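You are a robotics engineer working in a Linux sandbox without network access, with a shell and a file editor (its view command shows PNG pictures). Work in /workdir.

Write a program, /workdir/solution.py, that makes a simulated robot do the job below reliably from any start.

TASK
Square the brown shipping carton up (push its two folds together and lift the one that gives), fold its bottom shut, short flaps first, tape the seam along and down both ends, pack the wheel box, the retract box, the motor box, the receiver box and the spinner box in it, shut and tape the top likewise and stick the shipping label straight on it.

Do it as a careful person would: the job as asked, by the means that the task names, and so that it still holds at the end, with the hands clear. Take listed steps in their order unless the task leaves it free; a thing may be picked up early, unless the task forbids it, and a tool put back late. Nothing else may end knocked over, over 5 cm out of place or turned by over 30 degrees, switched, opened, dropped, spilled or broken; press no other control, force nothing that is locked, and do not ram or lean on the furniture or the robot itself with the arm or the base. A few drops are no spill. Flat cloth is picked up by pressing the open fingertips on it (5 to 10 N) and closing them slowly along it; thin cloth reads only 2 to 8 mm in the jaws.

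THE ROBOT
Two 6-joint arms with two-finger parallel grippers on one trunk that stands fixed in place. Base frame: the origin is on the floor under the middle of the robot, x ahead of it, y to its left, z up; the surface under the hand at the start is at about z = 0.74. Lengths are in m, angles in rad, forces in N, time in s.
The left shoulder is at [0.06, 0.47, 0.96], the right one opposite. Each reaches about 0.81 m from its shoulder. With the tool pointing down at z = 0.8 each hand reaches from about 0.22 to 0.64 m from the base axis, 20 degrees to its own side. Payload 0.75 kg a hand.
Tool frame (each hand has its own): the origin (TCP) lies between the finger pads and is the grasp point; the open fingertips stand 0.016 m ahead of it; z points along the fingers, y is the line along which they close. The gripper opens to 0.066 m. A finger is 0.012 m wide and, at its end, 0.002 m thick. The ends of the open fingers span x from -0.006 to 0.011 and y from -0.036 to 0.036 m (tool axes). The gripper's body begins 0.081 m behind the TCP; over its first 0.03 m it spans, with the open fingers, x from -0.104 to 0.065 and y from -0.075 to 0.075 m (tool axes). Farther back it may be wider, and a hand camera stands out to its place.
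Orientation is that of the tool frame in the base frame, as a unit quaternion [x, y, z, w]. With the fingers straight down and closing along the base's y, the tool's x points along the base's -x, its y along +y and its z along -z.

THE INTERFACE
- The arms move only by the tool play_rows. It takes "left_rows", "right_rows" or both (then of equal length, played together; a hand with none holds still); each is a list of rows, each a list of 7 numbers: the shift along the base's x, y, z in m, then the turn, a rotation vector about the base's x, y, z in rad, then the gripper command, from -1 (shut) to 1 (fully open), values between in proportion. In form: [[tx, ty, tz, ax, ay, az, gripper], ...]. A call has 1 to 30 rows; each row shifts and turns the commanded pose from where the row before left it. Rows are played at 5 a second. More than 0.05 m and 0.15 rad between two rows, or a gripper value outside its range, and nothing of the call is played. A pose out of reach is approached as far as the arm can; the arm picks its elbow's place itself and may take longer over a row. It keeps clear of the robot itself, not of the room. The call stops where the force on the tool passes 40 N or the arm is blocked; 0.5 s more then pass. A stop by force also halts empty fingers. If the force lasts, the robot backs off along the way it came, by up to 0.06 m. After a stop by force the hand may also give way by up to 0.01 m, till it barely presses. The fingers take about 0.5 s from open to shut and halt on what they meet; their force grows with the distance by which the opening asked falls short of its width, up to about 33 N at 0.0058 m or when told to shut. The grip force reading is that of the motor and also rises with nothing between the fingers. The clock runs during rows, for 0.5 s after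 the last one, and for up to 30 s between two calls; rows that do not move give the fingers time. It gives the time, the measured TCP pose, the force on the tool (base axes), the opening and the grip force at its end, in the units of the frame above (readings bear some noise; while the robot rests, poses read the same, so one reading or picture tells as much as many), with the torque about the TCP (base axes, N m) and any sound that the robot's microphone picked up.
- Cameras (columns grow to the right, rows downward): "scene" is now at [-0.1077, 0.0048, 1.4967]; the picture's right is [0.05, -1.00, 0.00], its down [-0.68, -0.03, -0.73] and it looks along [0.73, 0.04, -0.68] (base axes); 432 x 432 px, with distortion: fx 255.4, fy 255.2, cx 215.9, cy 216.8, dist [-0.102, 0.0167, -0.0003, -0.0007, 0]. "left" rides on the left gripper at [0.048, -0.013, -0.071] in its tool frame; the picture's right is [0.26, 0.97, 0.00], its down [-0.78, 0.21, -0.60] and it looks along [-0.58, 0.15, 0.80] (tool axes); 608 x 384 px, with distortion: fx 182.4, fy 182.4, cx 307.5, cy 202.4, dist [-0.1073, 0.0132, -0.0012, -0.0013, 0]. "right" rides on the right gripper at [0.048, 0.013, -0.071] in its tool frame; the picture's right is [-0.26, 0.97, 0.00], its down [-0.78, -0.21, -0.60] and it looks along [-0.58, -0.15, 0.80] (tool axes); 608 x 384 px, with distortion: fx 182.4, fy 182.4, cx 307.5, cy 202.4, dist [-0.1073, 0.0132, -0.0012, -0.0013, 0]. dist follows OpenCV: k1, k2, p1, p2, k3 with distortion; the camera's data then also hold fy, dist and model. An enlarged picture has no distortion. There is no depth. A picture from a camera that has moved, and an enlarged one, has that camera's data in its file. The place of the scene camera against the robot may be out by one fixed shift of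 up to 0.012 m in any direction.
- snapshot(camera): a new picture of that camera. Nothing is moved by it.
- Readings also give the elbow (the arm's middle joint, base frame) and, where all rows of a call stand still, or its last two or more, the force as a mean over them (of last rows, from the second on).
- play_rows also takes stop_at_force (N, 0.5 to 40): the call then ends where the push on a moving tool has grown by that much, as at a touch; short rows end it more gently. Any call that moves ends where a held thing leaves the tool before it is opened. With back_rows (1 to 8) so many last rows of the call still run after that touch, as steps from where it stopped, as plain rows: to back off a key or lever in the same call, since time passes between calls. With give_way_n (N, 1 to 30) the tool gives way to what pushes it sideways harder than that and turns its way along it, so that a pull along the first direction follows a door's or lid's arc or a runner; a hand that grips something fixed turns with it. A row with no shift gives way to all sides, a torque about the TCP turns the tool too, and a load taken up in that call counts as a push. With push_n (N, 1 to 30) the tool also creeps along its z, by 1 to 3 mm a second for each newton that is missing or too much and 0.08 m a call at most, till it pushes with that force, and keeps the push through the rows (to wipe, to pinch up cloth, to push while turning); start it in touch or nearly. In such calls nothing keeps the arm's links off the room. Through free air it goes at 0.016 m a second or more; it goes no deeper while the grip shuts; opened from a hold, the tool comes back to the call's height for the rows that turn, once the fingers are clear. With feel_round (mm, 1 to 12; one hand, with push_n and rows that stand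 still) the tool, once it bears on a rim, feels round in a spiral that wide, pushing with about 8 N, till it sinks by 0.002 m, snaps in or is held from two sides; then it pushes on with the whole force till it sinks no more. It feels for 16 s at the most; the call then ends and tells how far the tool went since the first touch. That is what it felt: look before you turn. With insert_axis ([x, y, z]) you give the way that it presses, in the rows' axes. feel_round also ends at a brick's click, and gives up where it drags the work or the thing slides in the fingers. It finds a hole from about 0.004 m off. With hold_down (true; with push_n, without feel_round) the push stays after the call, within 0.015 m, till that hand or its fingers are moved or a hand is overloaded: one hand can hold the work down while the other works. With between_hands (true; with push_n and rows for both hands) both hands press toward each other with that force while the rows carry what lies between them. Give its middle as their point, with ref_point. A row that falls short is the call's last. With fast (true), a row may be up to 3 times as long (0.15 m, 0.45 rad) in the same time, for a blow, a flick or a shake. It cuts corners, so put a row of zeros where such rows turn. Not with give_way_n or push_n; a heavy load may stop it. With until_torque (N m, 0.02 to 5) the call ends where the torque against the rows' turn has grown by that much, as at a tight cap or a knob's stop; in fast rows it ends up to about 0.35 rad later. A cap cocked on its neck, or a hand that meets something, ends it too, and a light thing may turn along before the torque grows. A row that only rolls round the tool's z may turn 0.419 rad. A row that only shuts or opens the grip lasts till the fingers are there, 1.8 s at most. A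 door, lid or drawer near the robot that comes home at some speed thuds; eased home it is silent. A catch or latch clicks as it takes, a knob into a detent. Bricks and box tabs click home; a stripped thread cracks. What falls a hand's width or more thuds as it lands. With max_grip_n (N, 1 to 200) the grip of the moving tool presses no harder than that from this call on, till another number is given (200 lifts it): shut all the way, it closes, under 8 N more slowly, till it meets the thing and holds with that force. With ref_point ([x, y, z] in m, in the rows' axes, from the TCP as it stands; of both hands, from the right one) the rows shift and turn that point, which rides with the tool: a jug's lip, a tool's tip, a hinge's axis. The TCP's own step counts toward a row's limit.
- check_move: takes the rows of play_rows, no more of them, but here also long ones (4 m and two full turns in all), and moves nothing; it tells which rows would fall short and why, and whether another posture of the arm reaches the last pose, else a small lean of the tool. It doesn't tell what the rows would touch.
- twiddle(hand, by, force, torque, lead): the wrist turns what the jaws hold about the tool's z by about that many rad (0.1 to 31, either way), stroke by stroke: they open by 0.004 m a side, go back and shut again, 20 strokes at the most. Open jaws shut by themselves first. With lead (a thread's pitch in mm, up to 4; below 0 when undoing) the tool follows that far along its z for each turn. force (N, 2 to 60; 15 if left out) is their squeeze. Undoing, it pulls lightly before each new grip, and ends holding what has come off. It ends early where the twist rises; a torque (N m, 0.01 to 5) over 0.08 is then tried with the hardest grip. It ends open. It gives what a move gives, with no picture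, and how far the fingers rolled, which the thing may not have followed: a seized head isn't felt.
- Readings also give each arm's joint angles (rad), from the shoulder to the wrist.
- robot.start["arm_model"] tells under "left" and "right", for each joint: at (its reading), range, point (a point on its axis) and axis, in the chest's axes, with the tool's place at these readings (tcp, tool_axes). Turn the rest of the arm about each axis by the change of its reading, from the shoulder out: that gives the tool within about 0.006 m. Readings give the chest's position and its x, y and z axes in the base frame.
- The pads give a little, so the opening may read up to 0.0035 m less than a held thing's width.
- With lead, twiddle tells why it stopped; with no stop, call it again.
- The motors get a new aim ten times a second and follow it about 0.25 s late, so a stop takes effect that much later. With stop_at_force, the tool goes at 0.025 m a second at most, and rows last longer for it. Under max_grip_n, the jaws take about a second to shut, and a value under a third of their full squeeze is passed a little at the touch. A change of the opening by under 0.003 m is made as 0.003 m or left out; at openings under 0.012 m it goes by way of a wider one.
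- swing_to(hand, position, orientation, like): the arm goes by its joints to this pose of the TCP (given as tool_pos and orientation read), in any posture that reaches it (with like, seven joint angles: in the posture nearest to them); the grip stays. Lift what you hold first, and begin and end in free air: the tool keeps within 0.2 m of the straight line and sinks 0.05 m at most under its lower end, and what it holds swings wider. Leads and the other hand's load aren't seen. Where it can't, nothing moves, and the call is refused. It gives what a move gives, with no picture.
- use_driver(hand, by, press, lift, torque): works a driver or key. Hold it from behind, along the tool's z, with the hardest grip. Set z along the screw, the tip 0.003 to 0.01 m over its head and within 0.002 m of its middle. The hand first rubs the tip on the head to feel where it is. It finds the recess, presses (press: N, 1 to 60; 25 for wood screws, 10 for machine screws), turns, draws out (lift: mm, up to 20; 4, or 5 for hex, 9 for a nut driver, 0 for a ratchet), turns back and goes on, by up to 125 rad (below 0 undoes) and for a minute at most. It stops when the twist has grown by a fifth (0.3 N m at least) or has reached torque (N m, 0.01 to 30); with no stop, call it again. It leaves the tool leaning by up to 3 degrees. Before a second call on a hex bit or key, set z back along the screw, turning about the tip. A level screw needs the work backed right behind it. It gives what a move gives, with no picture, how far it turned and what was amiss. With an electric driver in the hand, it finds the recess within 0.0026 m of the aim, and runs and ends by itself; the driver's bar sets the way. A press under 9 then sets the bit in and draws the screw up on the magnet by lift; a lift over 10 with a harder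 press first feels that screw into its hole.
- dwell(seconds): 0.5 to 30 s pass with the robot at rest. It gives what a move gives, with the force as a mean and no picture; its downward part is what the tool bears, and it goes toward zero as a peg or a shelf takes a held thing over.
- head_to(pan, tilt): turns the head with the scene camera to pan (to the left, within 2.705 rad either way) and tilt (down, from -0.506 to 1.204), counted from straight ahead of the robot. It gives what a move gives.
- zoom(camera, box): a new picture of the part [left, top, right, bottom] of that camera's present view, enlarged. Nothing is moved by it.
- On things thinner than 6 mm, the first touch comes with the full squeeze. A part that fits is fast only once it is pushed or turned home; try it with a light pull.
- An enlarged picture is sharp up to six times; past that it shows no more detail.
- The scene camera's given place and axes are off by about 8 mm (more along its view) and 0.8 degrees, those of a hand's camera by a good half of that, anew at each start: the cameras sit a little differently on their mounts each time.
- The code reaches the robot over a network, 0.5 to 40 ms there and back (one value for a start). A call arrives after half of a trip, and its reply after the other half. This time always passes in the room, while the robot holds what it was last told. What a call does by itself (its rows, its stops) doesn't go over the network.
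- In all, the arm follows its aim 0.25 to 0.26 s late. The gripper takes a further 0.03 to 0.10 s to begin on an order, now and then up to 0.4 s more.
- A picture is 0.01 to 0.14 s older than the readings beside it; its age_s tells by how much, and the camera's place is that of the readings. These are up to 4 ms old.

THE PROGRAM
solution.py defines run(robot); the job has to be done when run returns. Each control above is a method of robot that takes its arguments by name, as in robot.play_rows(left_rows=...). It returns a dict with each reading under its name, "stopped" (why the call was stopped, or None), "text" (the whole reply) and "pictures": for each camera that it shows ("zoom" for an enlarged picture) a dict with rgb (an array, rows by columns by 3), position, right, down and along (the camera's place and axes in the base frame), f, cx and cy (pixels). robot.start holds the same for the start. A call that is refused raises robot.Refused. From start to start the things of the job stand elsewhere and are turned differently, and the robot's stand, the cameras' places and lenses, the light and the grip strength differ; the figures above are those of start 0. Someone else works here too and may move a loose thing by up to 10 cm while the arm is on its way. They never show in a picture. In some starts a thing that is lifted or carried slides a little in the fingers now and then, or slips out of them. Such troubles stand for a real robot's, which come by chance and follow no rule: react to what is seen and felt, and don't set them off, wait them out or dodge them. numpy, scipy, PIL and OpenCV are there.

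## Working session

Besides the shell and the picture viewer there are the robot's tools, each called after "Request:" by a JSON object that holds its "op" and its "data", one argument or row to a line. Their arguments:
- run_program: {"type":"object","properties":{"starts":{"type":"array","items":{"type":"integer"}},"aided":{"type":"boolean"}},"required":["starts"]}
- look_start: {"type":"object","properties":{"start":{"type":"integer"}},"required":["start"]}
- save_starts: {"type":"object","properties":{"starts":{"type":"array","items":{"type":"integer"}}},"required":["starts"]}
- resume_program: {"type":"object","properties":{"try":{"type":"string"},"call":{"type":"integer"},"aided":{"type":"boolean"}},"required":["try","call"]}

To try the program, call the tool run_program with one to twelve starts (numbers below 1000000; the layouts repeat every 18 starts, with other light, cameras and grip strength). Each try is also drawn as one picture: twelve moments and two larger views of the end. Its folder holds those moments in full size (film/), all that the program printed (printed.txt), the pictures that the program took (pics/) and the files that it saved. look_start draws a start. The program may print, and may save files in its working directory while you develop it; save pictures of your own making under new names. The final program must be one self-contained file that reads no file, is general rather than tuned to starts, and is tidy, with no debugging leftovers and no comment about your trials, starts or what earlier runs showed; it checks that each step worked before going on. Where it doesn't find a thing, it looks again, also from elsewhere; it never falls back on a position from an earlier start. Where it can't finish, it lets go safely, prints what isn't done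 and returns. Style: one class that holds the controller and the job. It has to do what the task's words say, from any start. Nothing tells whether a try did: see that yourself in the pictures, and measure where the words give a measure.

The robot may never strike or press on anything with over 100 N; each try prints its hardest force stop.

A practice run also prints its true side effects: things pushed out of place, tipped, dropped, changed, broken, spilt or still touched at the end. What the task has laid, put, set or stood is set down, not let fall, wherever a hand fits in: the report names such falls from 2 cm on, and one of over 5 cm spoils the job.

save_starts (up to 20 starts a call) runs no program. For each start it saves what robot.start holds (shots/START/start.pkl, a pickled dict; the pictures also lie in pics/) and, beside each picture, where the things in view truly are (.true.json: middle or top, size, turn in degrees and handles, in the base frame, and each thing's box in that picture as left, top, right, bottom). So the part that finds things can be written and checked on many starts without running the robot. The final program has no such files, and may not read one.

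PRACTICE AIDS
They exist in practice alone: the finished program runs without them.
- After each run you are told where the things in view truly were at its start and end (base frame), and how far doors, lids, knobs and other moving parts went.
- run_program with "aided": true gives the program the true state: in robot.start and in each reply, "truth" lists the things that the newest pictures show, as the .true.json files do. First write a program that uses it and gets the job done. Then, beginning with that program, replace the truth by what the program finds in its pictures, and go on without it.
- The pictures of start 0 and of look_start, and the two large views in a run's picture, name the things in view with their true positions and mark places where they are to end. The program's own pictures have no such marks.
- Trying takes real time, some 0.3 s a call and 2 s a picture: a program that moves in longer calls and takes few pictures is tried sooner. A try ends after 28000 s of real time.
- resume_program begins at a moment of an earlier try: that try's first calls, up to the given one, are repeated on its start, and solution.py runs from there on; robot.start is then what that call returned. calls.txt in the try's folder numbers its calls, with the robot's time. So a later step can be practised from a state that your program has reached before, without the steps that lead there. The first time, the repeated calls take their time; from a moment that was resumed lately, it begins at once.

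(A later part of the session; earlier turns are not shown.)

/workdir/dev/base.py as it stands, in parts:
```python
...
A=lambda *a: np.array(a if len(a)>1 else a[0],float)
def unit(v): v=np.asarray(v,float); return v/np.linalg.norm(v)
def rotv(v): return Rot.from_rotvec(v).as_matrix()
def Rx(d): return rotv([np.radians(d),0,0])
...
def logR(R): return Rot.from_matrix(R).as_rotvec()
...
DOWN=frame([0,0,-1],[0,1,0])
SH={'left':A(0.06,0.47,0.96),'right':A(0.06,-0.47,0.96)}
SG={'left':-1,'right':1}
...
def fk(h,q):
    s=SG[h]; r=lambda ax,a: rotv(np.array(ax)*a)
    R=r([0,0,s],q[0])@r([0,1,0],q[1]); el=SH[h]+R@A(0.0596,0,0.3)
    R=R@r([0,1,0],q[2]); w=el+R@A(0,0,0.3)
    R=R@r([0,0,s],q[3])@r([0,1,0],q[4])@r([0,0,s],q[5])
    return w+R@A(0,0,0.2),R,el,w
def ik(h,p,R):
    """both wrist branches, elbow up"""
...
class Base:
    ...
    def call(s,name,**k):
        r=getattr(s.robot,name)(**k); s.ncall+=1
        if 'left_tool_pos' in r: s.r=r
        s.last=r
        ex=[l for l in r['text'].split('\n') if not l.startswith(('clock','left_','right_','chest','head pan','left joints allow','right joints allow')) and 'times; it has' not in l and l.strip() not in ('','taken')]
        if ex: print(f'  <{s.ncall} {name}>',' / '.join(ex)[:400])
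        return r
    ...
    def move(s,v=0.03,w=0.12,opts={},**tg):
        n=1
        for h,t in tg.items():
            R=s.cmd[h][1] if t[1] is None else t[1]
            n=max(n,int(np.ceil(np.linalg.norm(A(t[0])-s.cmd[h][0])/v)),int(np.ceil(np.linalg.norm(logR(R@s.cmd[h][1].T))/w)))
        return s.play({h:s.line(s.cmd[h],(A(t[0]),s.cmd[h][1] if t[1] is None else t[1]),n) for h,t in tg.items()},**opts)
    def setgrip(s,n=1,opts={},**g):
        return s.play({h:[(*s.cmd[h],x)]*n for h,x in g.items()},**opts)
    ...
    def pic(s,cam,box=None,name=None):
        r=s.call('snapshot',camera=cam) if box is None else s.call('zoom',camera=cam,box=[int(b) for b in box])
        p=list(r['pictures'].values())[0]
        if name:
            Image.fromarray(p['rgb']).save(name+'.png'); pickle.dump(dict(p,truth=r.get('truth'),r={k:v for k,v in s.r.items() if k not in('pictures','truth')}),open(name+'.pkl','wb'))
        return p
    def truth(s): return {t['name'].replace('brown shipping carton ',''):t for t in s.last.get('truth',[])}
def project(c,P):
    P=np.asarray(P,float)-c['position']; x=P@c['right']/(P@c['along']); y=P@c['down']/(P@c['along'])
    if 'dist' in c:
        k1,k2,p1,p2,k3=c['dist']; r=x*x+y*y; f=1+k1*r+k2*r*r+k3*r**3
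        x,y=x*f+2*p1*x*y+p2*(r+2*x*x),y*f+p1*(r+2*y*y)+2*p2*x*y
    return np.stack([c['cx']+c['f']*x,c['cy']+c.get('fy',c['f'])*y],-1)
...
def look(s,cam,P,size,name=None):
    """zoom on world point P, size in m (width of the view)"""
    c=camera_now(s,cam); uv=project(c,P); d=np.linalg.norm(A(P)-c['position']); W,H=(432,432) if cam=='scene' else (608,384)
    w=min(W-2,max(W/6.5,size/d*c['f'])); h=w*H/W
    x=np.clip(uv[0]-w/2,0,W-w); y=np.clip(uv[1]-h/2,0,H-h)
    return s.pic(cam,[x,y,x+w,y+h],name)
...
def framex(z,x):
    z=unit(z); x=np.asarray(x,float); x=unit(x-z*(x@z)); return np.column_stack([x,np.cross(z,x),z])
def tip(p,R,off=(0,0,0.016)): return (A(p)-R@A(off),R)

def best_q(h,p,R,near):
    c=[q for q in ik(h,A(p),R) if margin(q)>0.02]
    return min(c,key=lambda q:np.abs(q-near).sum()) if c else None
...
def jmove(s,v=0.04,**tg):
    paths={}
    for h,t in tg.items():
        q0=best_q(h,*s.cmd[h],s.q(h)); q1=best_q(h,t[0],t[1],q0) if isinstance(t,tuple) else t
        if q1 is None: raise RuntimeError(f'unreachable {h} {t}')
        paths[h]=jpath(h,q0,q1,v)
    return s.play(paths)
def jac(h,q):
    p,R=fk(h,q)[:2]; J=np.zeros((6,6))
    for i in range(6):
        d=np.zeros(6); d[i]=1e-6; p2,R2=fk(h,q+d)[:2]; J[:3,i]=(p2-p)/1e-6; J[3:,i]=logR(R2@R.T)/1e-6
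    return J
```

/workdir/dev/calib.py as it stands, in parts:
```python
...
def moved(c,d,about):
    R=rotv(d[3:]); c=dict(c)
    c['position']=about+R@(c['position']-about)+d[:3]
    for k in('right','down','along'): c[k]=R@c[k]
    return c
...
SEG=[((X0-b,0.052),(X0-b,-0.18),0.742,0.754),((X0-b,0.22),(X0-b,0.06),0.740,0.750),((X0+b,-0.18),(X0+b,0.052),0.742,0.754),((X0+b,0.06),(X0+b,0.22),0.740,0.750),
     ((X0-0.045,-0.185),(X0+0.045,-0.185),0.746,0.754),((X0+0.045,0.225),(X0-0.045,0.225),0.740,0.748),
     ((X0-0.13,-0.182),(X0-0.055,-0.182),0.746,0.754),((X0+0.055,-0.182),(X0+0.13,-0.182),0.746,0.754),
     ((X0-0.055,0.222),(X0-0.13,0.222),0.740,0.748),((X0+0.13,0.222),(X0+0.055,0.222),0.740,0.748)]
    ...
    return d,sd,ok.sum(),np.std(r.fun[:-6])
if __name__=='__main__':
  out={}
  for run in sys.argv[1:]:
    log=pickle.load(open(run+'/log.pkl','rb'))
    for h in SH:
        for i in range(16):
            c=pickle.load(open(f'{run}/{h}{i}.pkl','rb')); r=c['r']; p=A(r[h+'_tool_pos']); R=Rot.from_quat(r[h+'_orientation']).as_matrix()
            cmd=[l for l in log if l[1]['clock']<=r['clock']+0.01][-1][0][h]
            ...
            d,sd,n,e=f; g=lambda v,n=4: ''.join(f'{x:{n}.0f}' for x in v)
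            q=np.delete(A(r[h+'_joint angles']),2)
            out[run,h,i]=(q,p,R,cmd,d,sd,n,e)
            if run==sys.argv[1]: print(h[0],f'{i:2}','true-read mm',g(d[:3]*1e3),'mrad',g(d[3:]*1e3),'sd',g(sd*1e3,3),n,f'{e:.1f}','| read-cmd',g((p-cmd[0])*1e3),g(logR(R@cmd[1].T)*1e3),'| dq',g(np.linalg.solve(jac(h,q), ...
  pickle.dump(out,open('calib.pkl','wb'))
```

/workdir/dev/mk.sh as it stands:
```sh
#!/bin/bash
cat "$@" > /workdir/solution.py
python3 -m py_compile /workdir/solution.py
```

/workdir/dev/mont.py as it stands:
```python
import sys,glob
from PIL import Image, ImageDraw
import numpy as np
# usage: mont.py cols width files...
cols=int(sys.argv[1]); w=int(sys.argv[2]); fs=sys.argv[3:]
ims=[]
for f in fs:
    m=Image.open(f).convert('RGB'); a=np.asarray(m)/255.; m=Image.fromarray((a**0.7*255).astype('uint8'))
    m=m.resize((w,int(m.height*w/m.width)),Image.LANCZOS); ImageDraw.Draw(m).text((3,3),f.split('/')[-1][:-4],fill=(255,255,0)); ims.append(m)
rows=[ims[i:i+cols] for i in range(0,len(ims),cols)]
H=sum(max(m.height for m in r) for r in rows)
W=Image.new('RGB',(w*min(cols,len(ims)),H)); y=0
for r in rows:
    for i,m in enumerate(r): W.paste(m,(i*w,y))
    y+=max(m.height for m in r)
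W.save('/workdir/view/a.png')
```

```bash
cd /workdir/dev; cat > calib2.py <<'EOF'
from calib import *
def links(h,q):
    s=SG[h]; R=np.eye(3); ax=[[0,0,s],[0,1,0],[0,1,0],[0,0,s],[0,1,0],[0,0,s]]; off=[(0,0,0),(0,0,0),(0.0596,0,0.3),(0,0,0.2),(0,0,0.1),(0,0,0.07)]
    p=SH[h].copy(); out=[]
    for a,o,x in zip(ax,off,q):
        p=p+R@A(o); z=R@A(a); R=R@rotv(A(a)*x); out.append((p,z,R))
    return out
MASS=[(1,0.79,(0.02,0,0.227)),(2,0.32,(0,0,0.105)),(3,0.41,(0,0,0.05)),(4,0.115,(-0.01,0,0.047)),(5,0.85,(-0.018,0,0.035))]
def grav(h,q):
    L=links(h,q); t=np.zeros(6)
    for i,m,c in MASS:
        c=L[i][0]+L[i][2]@A(c)
        for j in range(i+1): t[j]+=np.cross(c-L[j][0],[0,0,-9.81*m])@L[j][1]
    return t
def edgepts(c,cc,W):
    im=cv2.GaussianBlur(c['rgb'].astype('f4'),(0,0),0.7); S=im.sum(2)+10; ch=(im[...,0]-im[...,2])/S
    P=[];Tn=[]
    for p0,p1,zl,zh in SEG:
        p0,p1=A(p0),A(p1); t=unit(p1-p0); out=A(t[1],-t[0])
        z=zl if (c['position'][:2]-p0)@out>0 else zh
        for u in np.linspace(0.03,0.97,int(np.linalg.norm(p1-p0)/0.01)): P.append([*(p0+(p1-p0)*u),z]); Tn.append([*t,0])
    P,Tn=A(P),A(Tn); O=np.cross(Tn,[0,0,1])
    uv=project(cc,P); t=project(cc,P+Tn*1e-3)-uv; t/=np.linalg.norm(t,axis=1)[:,None]; n=t[:,::-1]*A(1,-1)
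    n*=np.sign(((project(cc,P+O*1e-3)-uv)*n).sum(1))[:,None]
    k=np.arange(-W-3,W+3.01,0.5); G=uv[:,None]+n[:,None]*k[None,:,None]
    pr=map_coordinates(ch,[G[...,1],G[...,0]],order=1,cval=0); br=map_coordinates(S,[G[...,1],G[...,0]],order=1,cval=0)
    sc=(pr[:,4:-8]-pr[:,8:-4])*(pr[:,:-12]>0.08)*(pr[:,12:]<-0.03)*(br[:,:-12]>130)*(br[:,12:]>130)
    j=sc.argmax(1); ok=(sc.max(1)>0.1)&((P-cc['position'])@cc['along']>0.05)
    return P[ok],(uv+n*k[6:-6][j][:,None])[ok],n[ok]
C=pickle.load(open('calib.pkl','rb'))
def data(run,h):
    D=[]; log=pickle.load(open(run+'/log.pkl','rb'))
    for i in range(16):
        q,p,R,cmd,d,sd,n,e=C[run,h,i]
        if e>0.9: continue
        c=pickle.load(open(f'{run}/{h}{i}.pkl','rb'))
        k=[j for j,l in enumerate(log) if l[1]['clock']<=c['r']['clock']+0.01][-1]
        if i%4==0: k-=1
        qp=np.delete(A(log[k-1][1][h+'_joint angles']),2) if k else q
        D.append(dict(c=c,q=q,p=p,R=R,J=jac(h,q),g=grav(h,q),E=edgepts(c,moved(c,d,p),3),dir=np.sign(q-qp),rc=np.r_[p-cmd[0],logR(R@cmd[1].T)]))
    return D
if __name__=='__main__':
  for run in ('../runs/007_start5','../runs/007_start23'):
    for h in SH:
        D=data(run,h)
        for name,feats in (('off',[]),('off+g',['g']),('off+sg',['sg']),('off+dir',['dir']),('off+g+sg',['g','sg']),('off+g+dir',['g','dir'])):
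            def pred(x,v):
                dq=x[:6].copy()
                for i,f in enumerate(feats): dq+=x[12+6*i:18+6*i]*(np.tanh(v['g']/0.05) if f=='sg' else v[f])
                d=v['J']@dq; return d+np.r_[v['R']@x[6:9],v['R']@x[9:12]]
            def res(x):
                o=[x[6:9]/0.003*3,x[9:12]/0.01*3,x[:6]/0.05,x[12:]/0.05]
                for v in D:
                    P,t,n=v['E']; o.append(((project(moved(v['c'],pred(x,v),v['p']),P)-t)*n).sum(1))
                return np.concatenate(o)
            r=least_squares(res,np.zeros(12+6*len(feats)),x_scale=0.01)
            print(run[-2:],h[0],name,f'rms {np.std(r.fun):.2f}',(r.x*1000).round().astype(int))
EOF
python3 calib2.py
```

```text
t5 l off rms 1.30 [ -7  14 -22  -3  35  25  -3   0   7   1  16   0]
t5 l off+g rms 1.09 [ -7  24   6  -4  33  23  -4   0   2   1  25   0   0   1  -8 -22  -4  60]
t5 l off+sg rms 1.20 [ -4  12 -14  -6  34  28  -2   0   4   0  18   0   0  12 -14  -7  -1   2]
t5 l off+dir rms 1.27 [ -7  16 -22  -2  35  25  -3   0   6   0  16   0  -1   0   0   0   0  -4]
t5 l off+g+sg rms 1.03 [ -5  15   0  -5  32  27  -4   0   1   0  24   0   0   0  -8 -17 -17  11   0  15   0  -4   3   4]
t5 l off+g+dir rms 1.02 [ -6  35  -6  -4  34  24  -4   0   0   1  24   0   0   0  -7 -29  -6  75  -2   1   0  -4  -1  -3]
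t5 r off rms 0.66 [-23   2 -11  49  32 -79   4   3   0  -9  -8  -1]
t5 r off+g rms 0.64 [-23  -4 -15  49  30 -78   4   3   0 -10  -9  -1   0   1   1   2   4 -39]
t5 r off+sg rms 0.65 [-23   1  -6  49  31 -78   4   3  -1  -9  -8  -1   0   1  -6   0   0  -2]
t5 r off+dir rms 0.65 [-24   3 -12  49  32 -79   4   3  -1  -9  -8  -1   0   1   1   0   0   0]
t5 r off+g+sg rms 0.63 [-24  -2  -9  49  29 -79   4   3   0 -10  -9  -1   0   1   2   6   6   5   0  -2  -9  -2  -1  -3]
t5 r off+g+dir rms 0.63 [-24  -3 -17  50  30 -79   4   3   0 -10  -9   0   0   1   2   3   4 -27   0   1   1   0   0  -1]
23 l off rms 1.17 [ -8  15 -22  -3  34  27   1  -5  -3  -8  10   1]
23 l off+g rms 1.03 [ -6  29 -16  -6  31  27   1  -5  -8  -8  17   0   0   0  -3 -20  -8 105]
23 l off+sg rms 1.11 [ -6  10 -13  -6  33  29   2  -5  -4  -8  11   1   0  10 -13  -4   0   6]
23 l off+dir rms 1.12 [ -7  14 -20  -4  31  28   2  -6  -3  -9   9   0  -1   0   1   1   2  -2]
23 l off+g+sg rms 1.00 [ -5  15  -8  -6  30  28   1  -5  -8  -8  16   0   0   0  -3 -20 -16 -34   0  15  -8  -1   3   9]
23 l off+g+dir rms 0.98 [ -5  30 -21  -7  30  27   1  -6  -8  -9  15   0   0   0  -2 -24  -8  96  -2   0   1  -2   0  -1]
23 r off rms 0.63 [-18   3 -14  50  32 -74   5  -1   1   4  -6   0]
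23 r off+g rms 0.62 [-18  -1 -15  50  31 -73   5  -1   1   3  -7   0   0   0   1   2   4 -25]
23 r off+sg rms 0.63 [-18   2  -7  49  32 -74   5  -1   1   4  -6   0   0   2  -7  -1   0  -1]
23 r off+dir rms 0.61 [-18   4 -15  50  32 -74   5  -1   1   3  -6  -1   0   2   1   0   0   0]
23 r off+g+sg rms 0.60 [-19  -1  -9  51  31 -74   5  -1   1   2  -8   0   0   1   1   6   8   3   0  -1  -9  -2  -1  -2]
23 r off+g+dir rms 0.60 [-19   0 -17  51  31 -74   5  -1   1   3  -7   0   0   0   1   3   4  -5   0   2   1   0   0  -1]
```

```bash
cd /workdir/dev; cat >> base.py <<'EOF'
class Ctl(Base):
    """s.cmd holds the nominal TRUE pose; rows are differences of the matching read poses"""
    OFF={'left':A(-7,14,-22,-3,35,25)/1e3,'right':A(-21,3,-13,50,32,-77)/1e3}
    def qtrue(s,h): return s.q(h)+s.OFF[h]
    def pose(s,h):
        p,R=Base.pose(s,h); q=s.q(h); p0,R0=fk(h,q)[:2]; p1,R1=fk(h,q+s.OFF[h])[:2]
        return p+p1-p0,R1@R0.T@R
    def rows(s,h,path,g=None):
        q=s.qtrue(h); out=[]; prev=None
        for e in [s.cmd[h]]+list(path):
            q2=best_q(h,e[0],e[1],q)
            if q2 is None: raise RuntimeError(f'unreachable {h} {e[0]} z{e[1][:,2]} {ik(h,e[0],e[1])}')
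            q=q2; p,R=fk(h,q-s.OFF[h])[:2]
            if prev is not None: out.append([*map(float,p-prev[0]),*map(float,logR(R@prev[1].T)),float(e[2] if len(e)>2 else s.grip[h])])
            prev=p,R
        return out
    def settle(s,*hands,tol=0.0015,rtol=0.012,n=4,gain=0.8):
        for i in range(n):
            rows={}
            for h in hands:
                p,R=s.pose(h); d=s.cmd[h][0]-p; w=logR(s.cmd[h][1]@R.T)
                if np.linalg.norm(d)>tol or np.linalg.norm(w)>rtol:
                    d=d*gain; w=w*gain; d*=min(1,0.04/np.linalg.norm(d)); w*=min(1,0.12/np.linalg.norm(w))
                    rows[h+'_rows']=[[*map(float,d),*map(float,w),s.grip[h]]]
            if not rows: return
            s.call('play_rows',**rows)
    def swing(s,h,p,R,like=None):
        q=best_q(h,A(p),R,s.qtrue(h) if like is None else like); pr,Rr=fk(h,q-s.OFF[h])[:2]
        s.call('swing_to',hand=h,position=list(map(float,pr)),orientation=list(map(float,Rot.from_matrix(Rr).as_quat())),like=list(map(float,np.insert(q-s.OFF[h],2,0)))); s.cmd[h]=(A(p),R)
    def save(s,name):
        pickle.dump(dict(cmd=s.cmd,grip=s.grip,ncall=s.ncall,v=getattr(s,'v',{})),open(name+'.state','wb')); print('SAVED',name,s.ncall)
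    def load(s,path):
        d=pickle.load(open('/workdir/runs/'+path+'.state','rb')); s.cmd=d['cmd']; s.grip=d['grip']; s.ncall=d['ncall']; s.v=d['v']
    def show(s,tag='',hands=SH):
        o=f'[{s.ncall}] {tag}'; f=lambda v: ','.join(f'{x:.0f}' for x in v)
        for h in hands:
            p,R=s.pose(h)
            o+=f' | {h[0]} p {f(p*1e3)} e {f((p-s.cmd[h][0])*1000)} r {f(np.degrees(logR(R@s.cmd[h][1].T)))} F {f(s.r[h+"_contact_force"])} g {s.r[h+"_finger_gap"]*1e3:.0f}'
        print(o)
def carton(s,tag='',snap=False,name=None):
    if snap: s.pic('scene',name=name)
    T=s.truth(); o='   '+tag+':'
    for k,t in sorted(T.items()):
        if 'now' in t and (abs(t['now'])>0.5): o+=' '+''.join(w[0] if w!='back' else 'k' for w in k.split())+f"={t['now']:.0f}"
    for k in ('brown shipping carton','inside'):
        if k in T: o+=f' {k[-6:]} '+' '.join(str(b) for a,b in T[k].items() if a in('centre','top','yaw','tilt'))
    print(o); return T
def finish(): print(' '*3000)
EOF
cat > e5.py <<'EOF'
def run(robot):
    s=Ctl(robot)
    x=0.435
    RL=lambda t:Rx(-t)@framex([0,0,-1],[0,1,0]); RR=lambda t:Rx(t)@framex([0,0,-1],[0,-1,0])
    jmove(s,left=tip((x,0.24,0.86),RL(5)),right=tip((x,-0.202,0.86),RR(15)))
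    s.setgrip(left=0.2,right=0.2)
    s.move(left=tip((x,0.24,0.765),RL(5)),right=tip((x,-0.202,0.765),RR(15))); s.settle(*SH); s.show('above')
    for z in (0.752,0.746,0.743):
        s.move(left=tip((x,0.24,z),RL(5)),right=tip((x,-0.202,z+0.001),RR(15))); s.show(f'z{z}')
    s.settle(*SH); s.show('low')
    for d in (0.01,0.018,0.024,0.03):
        s.move(left=tip((x,0.24-d,0.743),RL(5)),right=tip((x,-0.202+d,0.744),RR(15))); s.show(f'd{d}'); carton(s)
    look(s,'scene',A(x,0.02,0.8),0.6,'a1')
    for a in (8,15,25,35,50,65,80,90):
        r=np.radians(a); sh=0.17*(1-np.cos(r))
        s.move(v=0.01,left=tip((x,0.215-sh/2,0.744+a/90*0.01),RL(5+a/90*33)),right=tip((x,-0.175+sh/2,0.746+0.155*np.sin(r)),RR(15+a/90*45))); s.show(f'a{a}'); carton(s)
    look(s,'scene',A(x,0.02,0.8),0.6,'a2'); s.save('up')
    for a in (75,60,45):
        r=np.radians(a); sh=0.17*(1-np.cos(r))
        s.move(v=0.01,right=tip((x,-0.185-0.085+sh,0.746+0.155*np.sin(r)),RR(60))); carton(s,f'back{a}')
    s.call('dwell',seconds=3); carton(s,'end');  look(s,'scene',A(x,0.02,0.8),0.6,'a3')
    finish()
EOF
./mk.sh base.py e5.py
cat > /workdir/dev/last.sh <<'EOF'
#!/bin/bash
# usage: last.sh [cols width pics...]
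d=$(ls -d /workdir/runs/* | tail -1); cd $d; echo $d; grep -v '^ *$' printed.txt | cut -c1-220
[ $# -gt 0 ] && python3 /workdir/dev/mont.py $@
true
EOF
chmod +x last.sh
```

```text
(no output)
```

Request:
{"op": "run_program", "data": {
  "starts": [5],
  "aided": true
}}

```text
start 5: the program ran to its end; ended at 33 s after 31 calls; force stops 1, the hardest at 40 N; side effects: spares carton left is still touched; spares carton right is still touched; picture: runs/008_start5/film.png
truly, at the start (base frame, m): wheel box middle [0.549, -0.226, 0.755], turned 5.0 degrees; brown shipping carton inside top [0.39, 0.105, 0.828], turned -90.0 degrees; retract box middle [0.455, -0.412, 0.756], turned -5.0 degrees; motor box middle [0.296, -0.28, 0.76], turned 18.0 degrees; receiver box middle [0.636, -0.187, 0.752], turned 76.0 degrees; spinner box middle [0.356, -0.363, 0.761], turned -173.0 degrees; shipping label middle [0.52, 0.465, 0.815], turned -90.0 degrees; brown shipping carton left wall middle [0.435, 0.14, 0.749], turned to 2.0 degrees (shut 90.0, open 0.0); brown shipping carton left bottom flap middle [0.345, 0.14, 0.749], turned to 0.0 degrees (shut 90.0, open 0.0); brown shipping carton front bottom flap middle [0.341, 0.105, 0.742], turned to 0.0 degrees (shut 90.0, open 0.0); brown shipping carton left top flap middle [0.525, 0.14, 0.749], turned to 0.0 degrees (shut 90.0, open 0.0); red tape gun middle [0.454, 0.33, 0.769], turned 0.0 degrees; brown shipping carton back bottom flap middle [0.341, -0.065, 0.752], turned to 0.0 degrees (shut 90.0, open 0.0); brown shipping carton back wall middle [0.435, -0.065, 0.752], turned to 178.0 degrees (shut 90.0, open 0.0); brown shipping carton back top flap middle [0.529, -0.065, 0.752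], turned to 0.0 degrees (shut 90.0, open 0.0); label feeder middle [0.546, 0.465, 0.777], turned -90.0 degrees
truly, at the end (base frame, m): brown shipping carton middle [0.438, 0.046, 0.762], turned -90.0 degrees; wheel box middle [0.549, -0.226, 0.755], turned 5.0 degrees; brown shipping carton inside top [0.393, 0.061, 0.847], turned -90.0 degrees; retract box middle [0.455, -0.412, 0.756], turned -5.0 degrees; motor box middle [0.296, -0.28, 0.76], turned 18.0 degrees; receiver box middle [0.636, -0.187, 0.752], turned 76.0 degrees; spinner box middle [0.356, -0.363, 0.761], turned -173.0 degrees; shipping label middle [0.52, 0.465, 0.815], turned -90.0 degrees; brown shipping carton left wall middle [0.438, 0.093, 0.789], turned to 20.9 degrees (shut 90.0, open 0.0); brown shipping carton right wall middle [0.438, -0.146, 0.826], turned to 20.9 degrees (shut 90.0, open 0.0); brown shipping carton left top flap middle [0.528, 0.093, 0.789], turned to 0.0 degrees (shut 90.0, open 0.0); brown shipping carton left bottom flap middle [0.348, 0.093, 0.789], turned to 0.0 degrees (shut 90.0, open 0.0); brown shipping carton right bottom flap middle [0.348, -0.146, 0.826], turned to -0.0 degrees (shut 90.0, open 0.0); brown shipping carton right top flap middle [0.528, -0.146, 0.826], turned to -0.0 degrees (shut 90.0, open 0.0); brown shipping carton back wall middle [0.438, -0.099, 0.852], turned to 159.1 degrees (shut 90.0, open 0.0); brown shipping carton front top flap middle [0.532, 0.046, 0.762], turned to 0.6 degrees (shut 90.0, open 0.0)
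truly, parts that move: brown shipping carton left wall turns from 90 (shut) to 0 (open) degrees: 2 at the start, 2 to 28.5 on the way, 20.9 at the end; brown shipping carton left bottom flap turns from 90 (shut) to 0 (open) degrees: 0 at the start, 0 to 0 on the way, 0 at the end; brown shipping carton front bottom flap turns from 90 (shut) to 0 (open) degrees: 0 at the start, 0 to 0 on the way, 0 at the end; brown shipping carton left top flap turns from 90 (shut) to 0 (open) degrees: 0 at the start, 0 to 0 on the way, 0 at the end; brown shipping carton back bottom flap turns from 90 (shut) to 0 (open) degrees: 0 at the start, 0 to 0 on the way, 0 at the end; brown shipping carton back wall turns from 90 (shut) to 0 (open) degrees: 178 at the start, 151.5 to 178 on the way, 159.1 at the end; brown shipping carton back top flap turns from 90 (shut) to 0 (open) degrees: 0 at the start, 0 to 0 on the way, -0 at the end; brown shipping carton right bottom flap turns from 90 (shut) to 0 (open) degrees: -0 at the start, -0 to -0 on the way, -0 at the end
```

```bash
/workdir/dev/last.sh 3 500 a1.png a2.png a3.png
```

```text
/workdir/runs/008_start5
[4] above | l p 434,241,781 e -1,-1,1 r -0,0,-0 F 1,0,2 g 40 | r p 435,-205,780 e -0,1,-0 r 0,0,0 F 1,0,3 g 40
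[5] z0.752 | l p 434,241,769 e -1,0,1 r -0,0,0 F 1,-0,3 g 40 | r p 434,-206,769 e -1,0,0 r 0,0,0 F 1,0,2 g 40
[6] z0.746 | l p 434,242,762 e -1,0,-0 r -0,0,0 F 1,-1,3 g 40 | r p 434,-205,762 e -1,1,-1 r 0,0,0 F 0,0,2 g 40
[7] z0.743 | l p 433,242,759 e -2,1,-0 r -0,0,-0 F -1,-0,2 g 40 | r p 433,-206,759 e -2,0,-1 r 0,0,0 F -1,-1,5 g 40
[11] low | l p 434,242,758 e -1,0,-1 r -0,0,-0 F -5,3,2 g 40 | r p 436,-207,759 e 1,-1,-1 r 0,0,-0 F -2,-1,3 g 40
[12] d0.01 | l p 436,234,758 e 1,2,-1 r -0,0,-0 F -5,3,2 g 40 | r p 441,-205,759 e 6,-9,-1 r 0,0,-1 F -8,-7,6 g 39
   : kw=178 lw=2 inside [0.39, 0.105, 0.828] -90.0
[13] d0.018 | l p 436,227,758 e 1,4,-1 r -0,0,0 F -5,4,3 g 40 | r p 442,-196,759 e 7,-8,-1 r 0,-0,-1 F -5,-3,2 g 40
   : kw=178 lw=2 inside [0.39, 0.103, 0.828] -90.0
[14] d0.024 | l p 438,226,758 e 3,9,-1 r 0,1,0 F -7,7,2 g 40 | r p 442,-194,758 e 7,-12,-1 r -0,0,-1 F -9,-9,8 g 39
   : kw=178 lw=2 inside [0.391, 0.103, 0.829] -90.0
[15] d0.03 | l p 440,226,757 e 5,15,-2 r 1,1,1 F -8,11,7 g 40 | r p 444,-194,758 e 9,-17,-1 r -1,0,-1 F -12,-13,11 g 39
   : kw=178 lw=2 inside [0.393, 0.103, 0.828] -90.0
[18] a8 | l p 441,227,755 e 6,11,-5 r 1,0,0 F 4,2,5 g 40 | r p 442,-193,768 e 7,-14,-15 r -1,1,-1 F 8,-0,-6 g 40
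   : kw=178 lw=2 carton [0.438, 0.103, 0.745] -91.0 1 inside [0.394, 0.105, 0.831] -91.0
[19] a15 | l p 442,228,756 e 7,13,-6 r 1,0,0 F 6,1,2 g 40 | r p 444,-193,786 e 9,-15,-15 r -1,0,-1 F 8,-2,-5 g 40
   : kw=178 lw=2 carton [0.439, 0.103, 0.75] -90.0 4 inside [0.394, 0.109, 0.836] -90.0
[20] a25 | l p 444,227,756 e 9,16,-6 r 1,0,0 F 6,5,3 g 40 | r p 446,-193,811 e 11,-18,-15 r -1,0,-1 F 6,-3,-5 g 40
   : kw=178 lw=2 carton [0.44, 0.102, 0.758] -90.0 7 inside [0.396, 0.114, 0.844] -90.0
[21] a35 | l p 446,226,757 e 11,22,-7 r 1,0,1 F 4,8,-2 g 40 | r p 451,-191,834 e 16,-22,-15 r -2,-0,-2 F 7,-7,-2 g 40
   : kw=178 lw=2 carton [0.443, 0.102, 0.765] -90.0 11 inside [0.399, 0.118, 0.851] -90.0
[22] a50 | l p 451,225,757 e 16,34,-7 r 2,-0,1 F 2,15,4 g 40 | r p 460,-187,865 e 25,-32,-12 r -2,-1,-3 F 6,-11,1 g 40
   : kw=178 lw=2 carton [0.45, 0.102, 0.776] -89.0 15 inside [0.405, 0.124, 0.86] -89.0
[23] a65 | l p 457,224,757 e 22,50,-8 r 2,-0,2 F -7,27,8 g 41 | r p 473,-183,888 e 38,-45,-9 r -2,-1,-5 F 6,-19,4 g 39
   : kw=178 lw=2 carton [0.458, 0.102, 0.783] -88.0 19 inside [0.413, 0.129, 0.866] -88.0
  <24 play_rows> stops so far: 1, the hardest at 40 N / stopped in row 3 (left hand): the force on the tool passed its limit at 40 N (the readings are from after the stop); the commanded pose is now the measured one
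STOP stopped in row 3 (left hand): the force on the tool passed its limit at 40 N (the readings are from after the stop); the commanded pose is now the measured one
[24] a80 | l p 452,196,758 e 0,0,0 r 0,0,0 F -3,-8,8 g 40 | r p 481,-178,901 e 0,0,0 r 0,0,0 F 1,-1,-3 g 40
   : kw=152 lw=28 carton [0.454, 0.061, 0.774] -86.0 15 inside [0.409, 0.081, 0.858] -86.0
  <25 play_rows> stops so far: 1, the hardest at 40 N
[25] a90 | l p 449,165,768 e 14,25,2 r 1,-1,2 F -6,3,4 g 40 | r p 437,-104,914 e 2,-0,5 r -0,-1,-0 F -2,-1,2 g 40
   : kw=159 ftf=1 lw=21 carton [0.439, 0.055, 0.801] -89.0 30 inside [0.394, 0.098, 0.876] -89.0
SAVED up 26
  <27 play_rows> stops so far: 1, the hardest at 40 N
   back75: kw=159 lw=21 rw=21 carton [0.438, 0.05, 0.787] -90.0 22 inside [0.393, 0.083, 0.867] -90.0
  <28 play_rows> stops so far: 1, the hardest at 40 N
   back60: kw=159 lw=21 rw=21 carton [0.437, 0.048, 0.775] -91.0 16 inside [0.393, 0.072, 0.858] -91.0
  <29 play_rows> stops so far: 1, the hardest at 40 N
   back45: kw=159 lw=21 rw=21 carton [0.438, 0.046, 0.762] -90.0 10 inside [0.394, 0.061, 0.848] -90.0
  <30 dwell> stops so far: 1, the hardest at 40 N
   end: kw=159 lw=21 rw=21 carton [0.438, 0.046, 0.762] -90.0 10 inside [0.393, 0.061, 0.847] -90.0
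```

View /workdir/view/a.png

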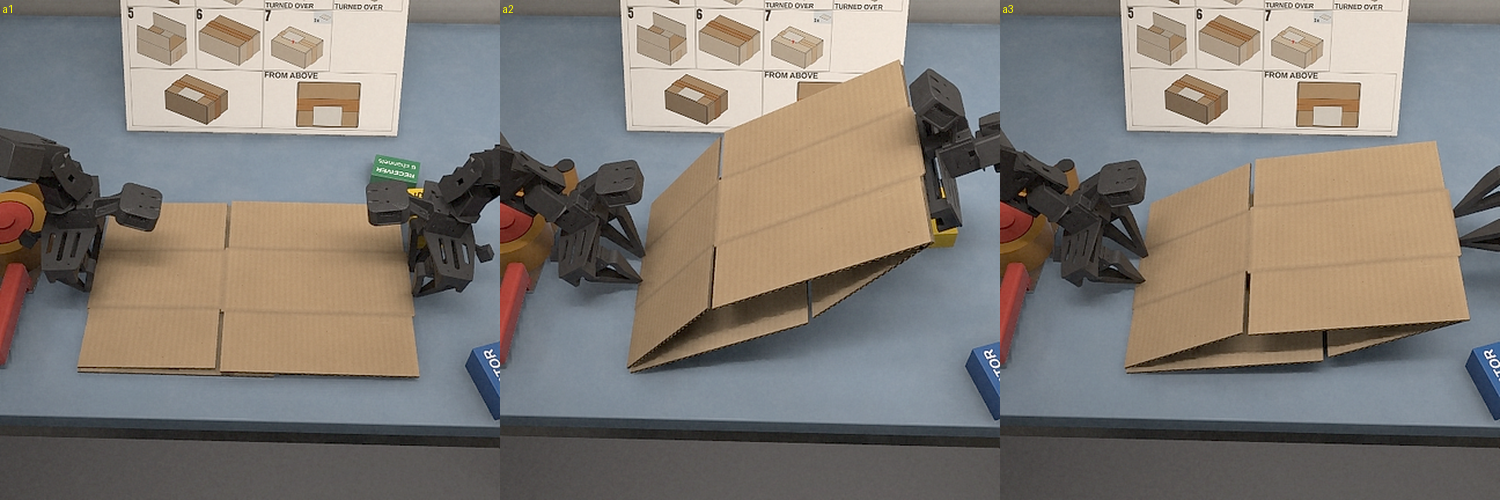

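```bash
cd /workdir/dev; sed -i "s/if not l.startswith(('clock',/if not l.startswith(('stops so far','clock',/" base.py; cat > e5.py <<'EOF'
def run(robot):
    s=Ctl(robot)
    x=0.435
    RL=lambda t:Rx(-t)@DOWN; RR=lambda t:Rx(t)@DOWN
    L=lambda y,z,t=18,g=0.033:tip((x,y,z),RL(t),(0.0025,g,0.016)); R=lambda y,z,t=18,g=0.033:tip((x,y,z),RR(t),(0.0025,-g,0.016))
    jmove(s,left=L(0.235,0.86),right=R(-0.195,0.86))
    s.move(left=L(0.235,0.765),right=R(-0.195,0.77)); s.settle(*SH); s.show('above')
    zl,zr=0.744,0.750
    s.move(v=0.008,left=L(0.235,zl),right=R(-0.195,zr)); s.settle(*SH,tol=0.001); s.show('low')
    s.pic('left',name='l0'); s.pic('right',name='r0')
    for d in (0.012,0.02,0.028,0.036,0.044,0.052,0.06):
        s.move(left=L(0.235-d,zl),right=R(-0.195+d,zr)); s.show(f'd{d}'); T=carton(s)
        if d==0.02:
            look(s,'left',s.pose('left')[0]+s.pose('left')[1]@A(0,0.033,0.016),0.06,'l1'); look(s,'right',s.pose('right')[0]+s.pose('right')[1]@A(0,-0.033,0.016),0.06,'r1'); s.pic('scene')
        if T.get('left wall',{'now':0})['now']>5: break
    look(s,'scene',A(x,0.02,0.8),0.6,'a1')
    s.move(left=L(0.235,zl),right=R(-0.195,zr)); s.show('rel'); carton(s); s.save('popped')
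    finish()
EOF
./mk.sh base.py e5.py
```

```text
(no output)
```

Request:
{"op": "run_program", "data": {
  "starts": [5],
  "aided": true
}}

```text
start 5: the program ran to its end; ended at 16 s after 26 calls; force stops 0; side effects: none; picture: runs/009_start5/film.png
truly, at the start (base frame, m): wheel box middle [0.549, -0.226, 0.755], turned 5.0 degrees; brown shipping carton inside top [0.39, 0.105, 0.828], turned -90.0 degrees; retract box middle [0.455, -0.412, 0.756], turned -5.0 degrees; motor box middle [0.296, -0.28, 0.76], turned 18.0 degrees; receiver box middle [0.636, -0.187, 0.752], turned 76.0 degrees; spinner box middle [0.356, -0.363, 0.761], turned -173.0 degrees; shipping label middle [0.52, 0.465, 0.815], turned -90.0 degrees; brown shipping carton left wall middle [0.435, 0.14, 0.749], turned to 2.0 degrees (shut 90.0, open 0.0); brown shipping carton left bottom flap middle [0.345, 0.14, 0.749], turned to 0.0 degrees (shut 90.0, open 0.0); brown shipping carton front bottom flap middle [0.341, 0.105, 0.742], turned to 0.0 degrees (shut 90.0, open 0.0); brown shipping carton left top flap middle [0.525, 0.14, 0.749], turned to 0.0 degrees (shut 90.0, open 0.0); red tape gun middle [0.454, 0.33, 0.769], turned 0.0 degrees; brown shipping carton back bottom flap middle [0.341, -0.065, 0.752], turned to 0.0 degrees (shut 90.0, open 0.0); brown shipping carton back wall middle [0.435, -0.065, 0.752], turned to 178.0 degrees (shut 90.0, open 0.0); brown shipping carton back top flap middle [0.529, -0.065, 0.752], turned to 0.0 degrees (shut 90.0, open 0.0); label feeder middle [0.546, 0.465, 0.777], turned -90.0 degrees
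truly, at the end (base frame, m): brown shipping carton middle [0.445, 0.103, 0.742], turned -90.0 degrees; wheel box middle [0.549, -0.226, 0.755], turned 5.0 degrees; brown shipping carton inside top [0.4, 0.103, 0.828], turned -90.0 degrees; retract box middle [0.455, -0.412, 0.756], turned -5.0 degrees; motor box middle [0.296, -0.28, 0.76], turned 18.0 degrees; receiver box middle [0.636, -0.187, 0.752], turned 76.0 degrees; spinner box middle [0.356, -0.363, 0.761], turned -173.0 degrees; shipping label middle [0.52, 0.465, 0.815], turned -90.0 degrees; brown shipping carton left wall middle [0.444, 0.138, 0.749], turned to 2.0 degrees (shut 90.0, open 0.0); brown shipping carton back wall middle [0.446, -0.067, 0.752], turned to 178.0 degrees (shut 90.0, open 0.0); brown shipping carton right bottom flap middle [0.356, -0.102, 0.745], turned to -0.0 degrees (shut 90.0, open 0.0); brown shipping carton left bottom flap middle [0.354, 0.138, 0.749], turned to 0.0 degrees (shut 90.0, open 0.0); brown shipping carton left top flap middle [0.534, 0.139, 0.749], turned to 0.0 degrees (shut 90.0, open 0.0); brown shipping carton back bottom flap middle [0.352, -0.067, 0.752], turned to 0.0 degrees (shut 90.0, open 0.0); red tape gun middle [0.454, 0.33, 0.769], turned 0.0 degrees; brown shipping carton front bottom flap middle [0.351, 0.103, 0.742], turned to 0.1 degrees (shut 90.0, open 0.0)
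truly, parts that move: brown shipping carton left wall turns from 90 (shut) to 0 (open) degrees: 2 at the start, 2 to 2 on the way, 2 at the end; brown shipping carton left bottom flap turns from 90 (shut) to 0 (open) degrees: 0 at the start, 0 to 0 on the way, 0 at the end; brown shipping carton front bottom flap turns from 90 (shut) to 0 (open) degrees: 0 at the start, 0 to 0.1 on the way, 0.1 at the end; brown shipping carton left top flap turns from 90 (shut) to 0 (open) degrees: 0 at the start, 0 to 0 on the way, 0 at the end; brown shipping carton back bottom flap turns from 90 (shut) to 0 (open) degrees: 0 at the start, 0 to 0 on the way, 0 at the end; brown shipping carton back wall turns from 90 (shut) to 0 (open) degrees: 178 at the start, 178 to 178 on the way, 178 at the end; brown shipping carton back top flap turns from 90 (shut) to 0 (open) degrees: 0 at the start, 0 to 0 on the way, 0 at the end; brown shipping carton right bottom flap turns from 90 (shut) to 0 (open) degrees: -0 at the start, -0 to -0 on the way, -0 at the end
```

```bash
/workdir/dev/last.sh 3 500 l1.png r1.png a1.png
```

```text
/workdir/runs/009_start5
[6] above | l p 438,208,790 e 0,-0,-1 r 0,0,0 F -6,4,2 g 66 | r p 438,-168,794 e 0,1,-1 r -0,-0,-0 F 1,1,1 g 66
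[11] low | l p 438,208,769 e 0,-0,-1 r 0,0,0 F -3,2,3 g 66 | r p 436,-170,773 e -1,-1,-2 r -0,0,-0 F 1,1,-0 g 66
[14] d0.012 | l p 438,197,768 e 0,0,-1 r 0,0,-0 F -7,4,3 g 66 | r p 436,-159,775 e -2,-3,-0 r 0,0,-0 F -6,-5,1 g 66
   : kw=178 lw=2 carton [0.435, 0.104, 0.742] -90.0 0 inside [0.391, 0.104, 0.828] -90.0
[15] d0.02 | l p 441,196,768 e 3,8,-2 r 1,0,1 F -6,8,3 g 66 | r p 439,-159,773 e 2,-10,-2 r -0,1,-1 F -7,-9,3 g 66
   : kw=178 lw=2 carton [0.437, 0.104, 0.742] -90.0 0 inside [0.393, 0.104, 0.829] -90.0
[19] d0.028 | l p 444,196,767 e 7,15,-2 r 1,0,1 F -9,12,8 g 66 | r p 444,-159,773 e 6,-18,-3 r -1,1,-1 F -7,-13,3 g 66
   : kw=178 lw=2 carton [0.441, 0.104, 0.742] -90.0 0 inside [0.396, 0.104, 0.828] -90.0
[20] d0.036 | l p 448,195,767 e 10,23,-3 r 1,1,2 F -11,16,9 g 66 | r p 449,-159,772 e 11,-27,-3 r -1,1,-2 F -9,-18,7 g 66
   : kw=178 lw=2 carton [0.444, 0.104, 0.742] -90.0 0 inside [0.399, 0.104, 0.828] -90.0
[21] d0.044 | l p 453,195,766 e 15,31,-3 r 2,1,2 F -11,20,10 g 66 | r p 453,-159,772 e 15,-34,-4 r -2,1,-2 F -10,-22,9 g 66
   : kw=178 lw=2 carton [0.448, 0.104, 0.742] -90.0 0 inside [0.404, 0.104, 0.828] -90.0
[22] d0.052 | l p 456,195,766 e 19,39,-3 r 2,1,3 F -12,24,13 g 66 | r p 457,-158,771 e 20,-42,-4 r -2,1,-3 F -10,-24,13 g 66
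   : kw=178 lw=2 carton [0.451, 0.104, 0.742] -90.0 0 inside [0.407, 0.104, 0.828] -90.0
[23] d0.06 | l p 460,196,766 e 23,47,-4 r 3,1,3 F -12,26,14 g 66 | r p 462,-158,771 e 25,-50,-4 r -2,1,-4 F -13,-29,15 g 66
   : kw=178 lw=2 carton [0.456, 0.104, 0.742] -90.0 0 inside [0.411, 0.104, 0.828] -90.0
[26] rel | l p 438,204,765 e 0,-4,-5 r 0,0,-1 F 7,-5,-2 g 66 | r p 434,-167,766 e -4,2,-9 r -0,1,0 F 7,6,-3 g 66
   : kw=178 lw=2 carton [0.445, 0.103, 0.742] -90.0 0 inside [0.4, 0.103, 0.828] -90.0
SAVED popped 26
```

View /workdir/view/a.png

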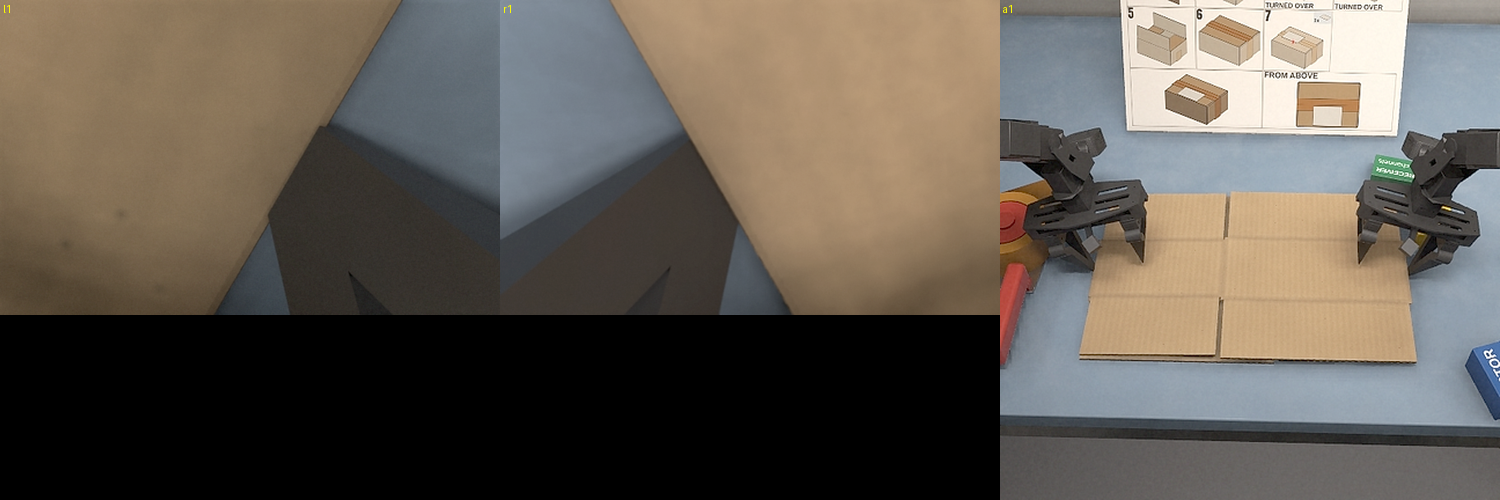

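```bash
cd /workdir/dev; cat > e5.py <<'EOF'
def run(robot):
    s=Ctl(robot)
    x=0.435
    RL=lambda t:Rx(-t)@DOWN; RR=lambda t:Rx(t)@DOWN
    L=lambda y,z,t=22,g=0.033,dx=0:tip((x+dx,y,z),RL(t),(0.0025,g,0.016)); R=lambda y,z,t=22,g=0.033,dx=0:tip((x+dx,y,z),RR(t),(0.0025,-g,0.016))
    jmove(s,left=L(0.235,0.86),right=R(-0.195,0.86))
    for zl,zr in ((0.745,0.752),(0.747,0.754),(0.745,0.754),(0.747,0.752),(0.743,0.750)):
        c=carton(s,snap=True)['inside']['top']; x=c[0]+0.045; yl=c[1]+0.12; yr=c[1]-0.29
        s.move(left=L(yl+0.008,0.765),right=R(yr-0.008,0.77))
        s.move(v=0.008,left=L(yl+0.008,zl),right=R(yr-0.008,zr)); s.settle(*SH,tol=0.0007,n=5); s.show(f'low {zl} {zr}')
        for d,up in ((0.003,0),(0.015,0),(0.03,0),(0.045,0),(0.045,0.03),(0.055,0.06)):
            s.move(v=0.01,left=L(yl-d,zl+0.1*d,dx=-0.45*d),right=R(yr+d,zr+0.1*d+up,dx=-0.45*d)); s.show(f'd{d} {up}'); T=carton(s)
            if 180-T.get('back wall',{'now':180})['now']>5: break
        else:
            s.move(v=0.01,left=L(yl-0.01,zl),right=R(yr+0.01,zr+0.005)); s.move(left=L(yl+0.012,zl),right=R(yr-0.012,zr)); continue
        break
    look(s,'scene',A(x,0.02,0.8),0.6,'a1')
    s.move(left=L(0.235,zl),right=R(-0.195,zr)); s.show('rel'); carton(s); s.save('popped')
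    finish()
EOF
./mk.sh base.py e5.py
```

```text
(no output)
```

Request:
{"op": "run_program", "data": {
  "starts": [5],
  "aided": true
}}

```text
start 5: the program ran to its end; ended at 78 s after 84 calls; force stops 2, the hardest at 42 N; side effects: spares carton left is still touched; picture: runs/010_start5/film.png
truly, at the start (base frame, m): wheel box middle [0.549, -0.226, 0.755], turned 5.0 degrees; brown shipping carton inside top [0.39, 0.105, 0.828], turned -90.0 degrees; retract box middle [0.455, -0.412, 0.756], turned -5.0 degrees; motor box middle [0.296, -0.28, 0.76], turned 18.0 degrees; receiver box middle [0.636, -0.187, 0.752], turned 76.0 degrees; spinner box middle [0.356, -0.363, 0.761], turned -173.0 degrees; shipping label middle [0.52, 0.465, 0.815], turned -90.0 degrees; brown shipping carton left wall middle [0.435, 0.14, 0.749], turned to 2.0 degrees (shut 90.0, open 0.0); brown shipping carton left bottom flap middle [0.345, 0.14, 0.749], turned to 0.0 degrees (shut 90.0, open 0.0); brown shipping carton front bottom flap middle [0.341, 0.105, 0.742], turned to 0.0 degrees (shut 90.0, open 0.0); brown shipping carton left top flap middle [0.525, 0.14, 0.749], turned to 0.0 degrees (shut 90.0, open 0.0); red tape gun middle [0.454, 0.33, 0.769], turned 0.0 degrees; brown shipping carton back bottom flap middle [0.341, -0.065, 0.752], turned to 0.0 degrees (shut 90.0, open 0.0); brown shipping carton back wall middle [0.435, -0.065, 0.752], turned to 178.0 degrees (shut 90.0, open 0.0); brown shipping carton back top flap middle [0.529, -0.065, 0.752], turned to 0.0 degrees (shut 90.0, open 0.0); label feeder middle [0.546, 0.465, 0.777], turned -90.0 degrees
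truly, at the end (base frame, m): wheel box middle [0.549, -0.231, 0.755], turned 2.0 degrees; brown shipping carton inside top [0.396, 0.161, 0.828], turned -97.0 degrees; retract box middle [0.455, -0.412, 0.756], turned -5.0 degrees; motor box middle [0.296, -0.28, 0.76], turned 18.0 degrees; receiver box middle [0.636, -0.187, 0.752], turned 76.0 degrees; spinner box middle [0.356, -0.363, 0.761], turned -173.0 degrees; shipping label middle [0.52, 0.465, 0.815], turned -90.0 degrees; brown shipping carton left wall middle [0.445, 0.19, 0.749], turned to 2.0 degrees (shut 90.0, open 0.0); brown shipping carton left bottom flap middle [0.356, 0.201, 0.748], turned to 0.1 degrees (shut 90.0, open 0.0); brown shipping carton left top flap middle [0.534, 0.179, 0.748], turned to 0.1 degrees (shut 90.0, open 0.0); brown shipping carton front bottom flap middle [0.347, 0.167, 0.742], turned to 0.2 degrees (shut 90.0, open 0.0); brown shipping carton front top flap middle [0.534, 0.143, 0.742], turned to 0.1 degrees (shut 90.0, open 0.0); brown shipping carton right wall middle [0.415, -0.049, 0.745], turned to 2.0 degrees (shut 90.0, open 0.0); brown shipping carton right top flap middle [0.504, -0.06, 0.745], turned to 0.0 degrees (shut 90.0, open 0.0); red tape gun middle [0.462, 0.34, 0.769], turned 3.0 degrees; brown shipping carton back wall middle [0.419, -0.014, 0.752], turned to 178.0 degrees (shut 90.0, open 0.0)
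truly, parts that move: brown shipping carton left wall turns from 90 (shut) to 0 (open) degrees: 2 at the start, 2 to 2 on the way, 2 at the end; brown shipping carton left bottom flap turns from 90 (shut) to 0 (open) degrees: 0 at the start, 0 to 0.1 on the way, 0.1 at the end; brown shipping carton front bottom flap turns from 90 (shut) to 0 (open) degrees: 0 at the start, 0 to 0.2 on the way, 0.2 at the end; brown shipping carton left top flap turns from 90 (shut) to 0 (open) degrees: 0 at the start, 0 to 0.1 on the way, 0.1 at the end; brown shipping carton back bottom flap turns from 90 (shut) to 0 (open) degrees: 0 at the start, 0 to 0 on the way, 0 at the end; brown shipping carton back wall turns from 90 (shut) to 0 (open) degrees: 178 at the start, 178 to 178 on the way, 178 at the end; brown shipping carton back top flap turns from 90 (shut) to 0 (open) degrees: 0 at the start, 0 to 0 on the way, 0 at the end; brown shipping carton front top flap turns from 90 (shut) to 0 (open) degrees: 0.1 at the start, 0.1 to 0.1 on the way, 0.1 at the end
```

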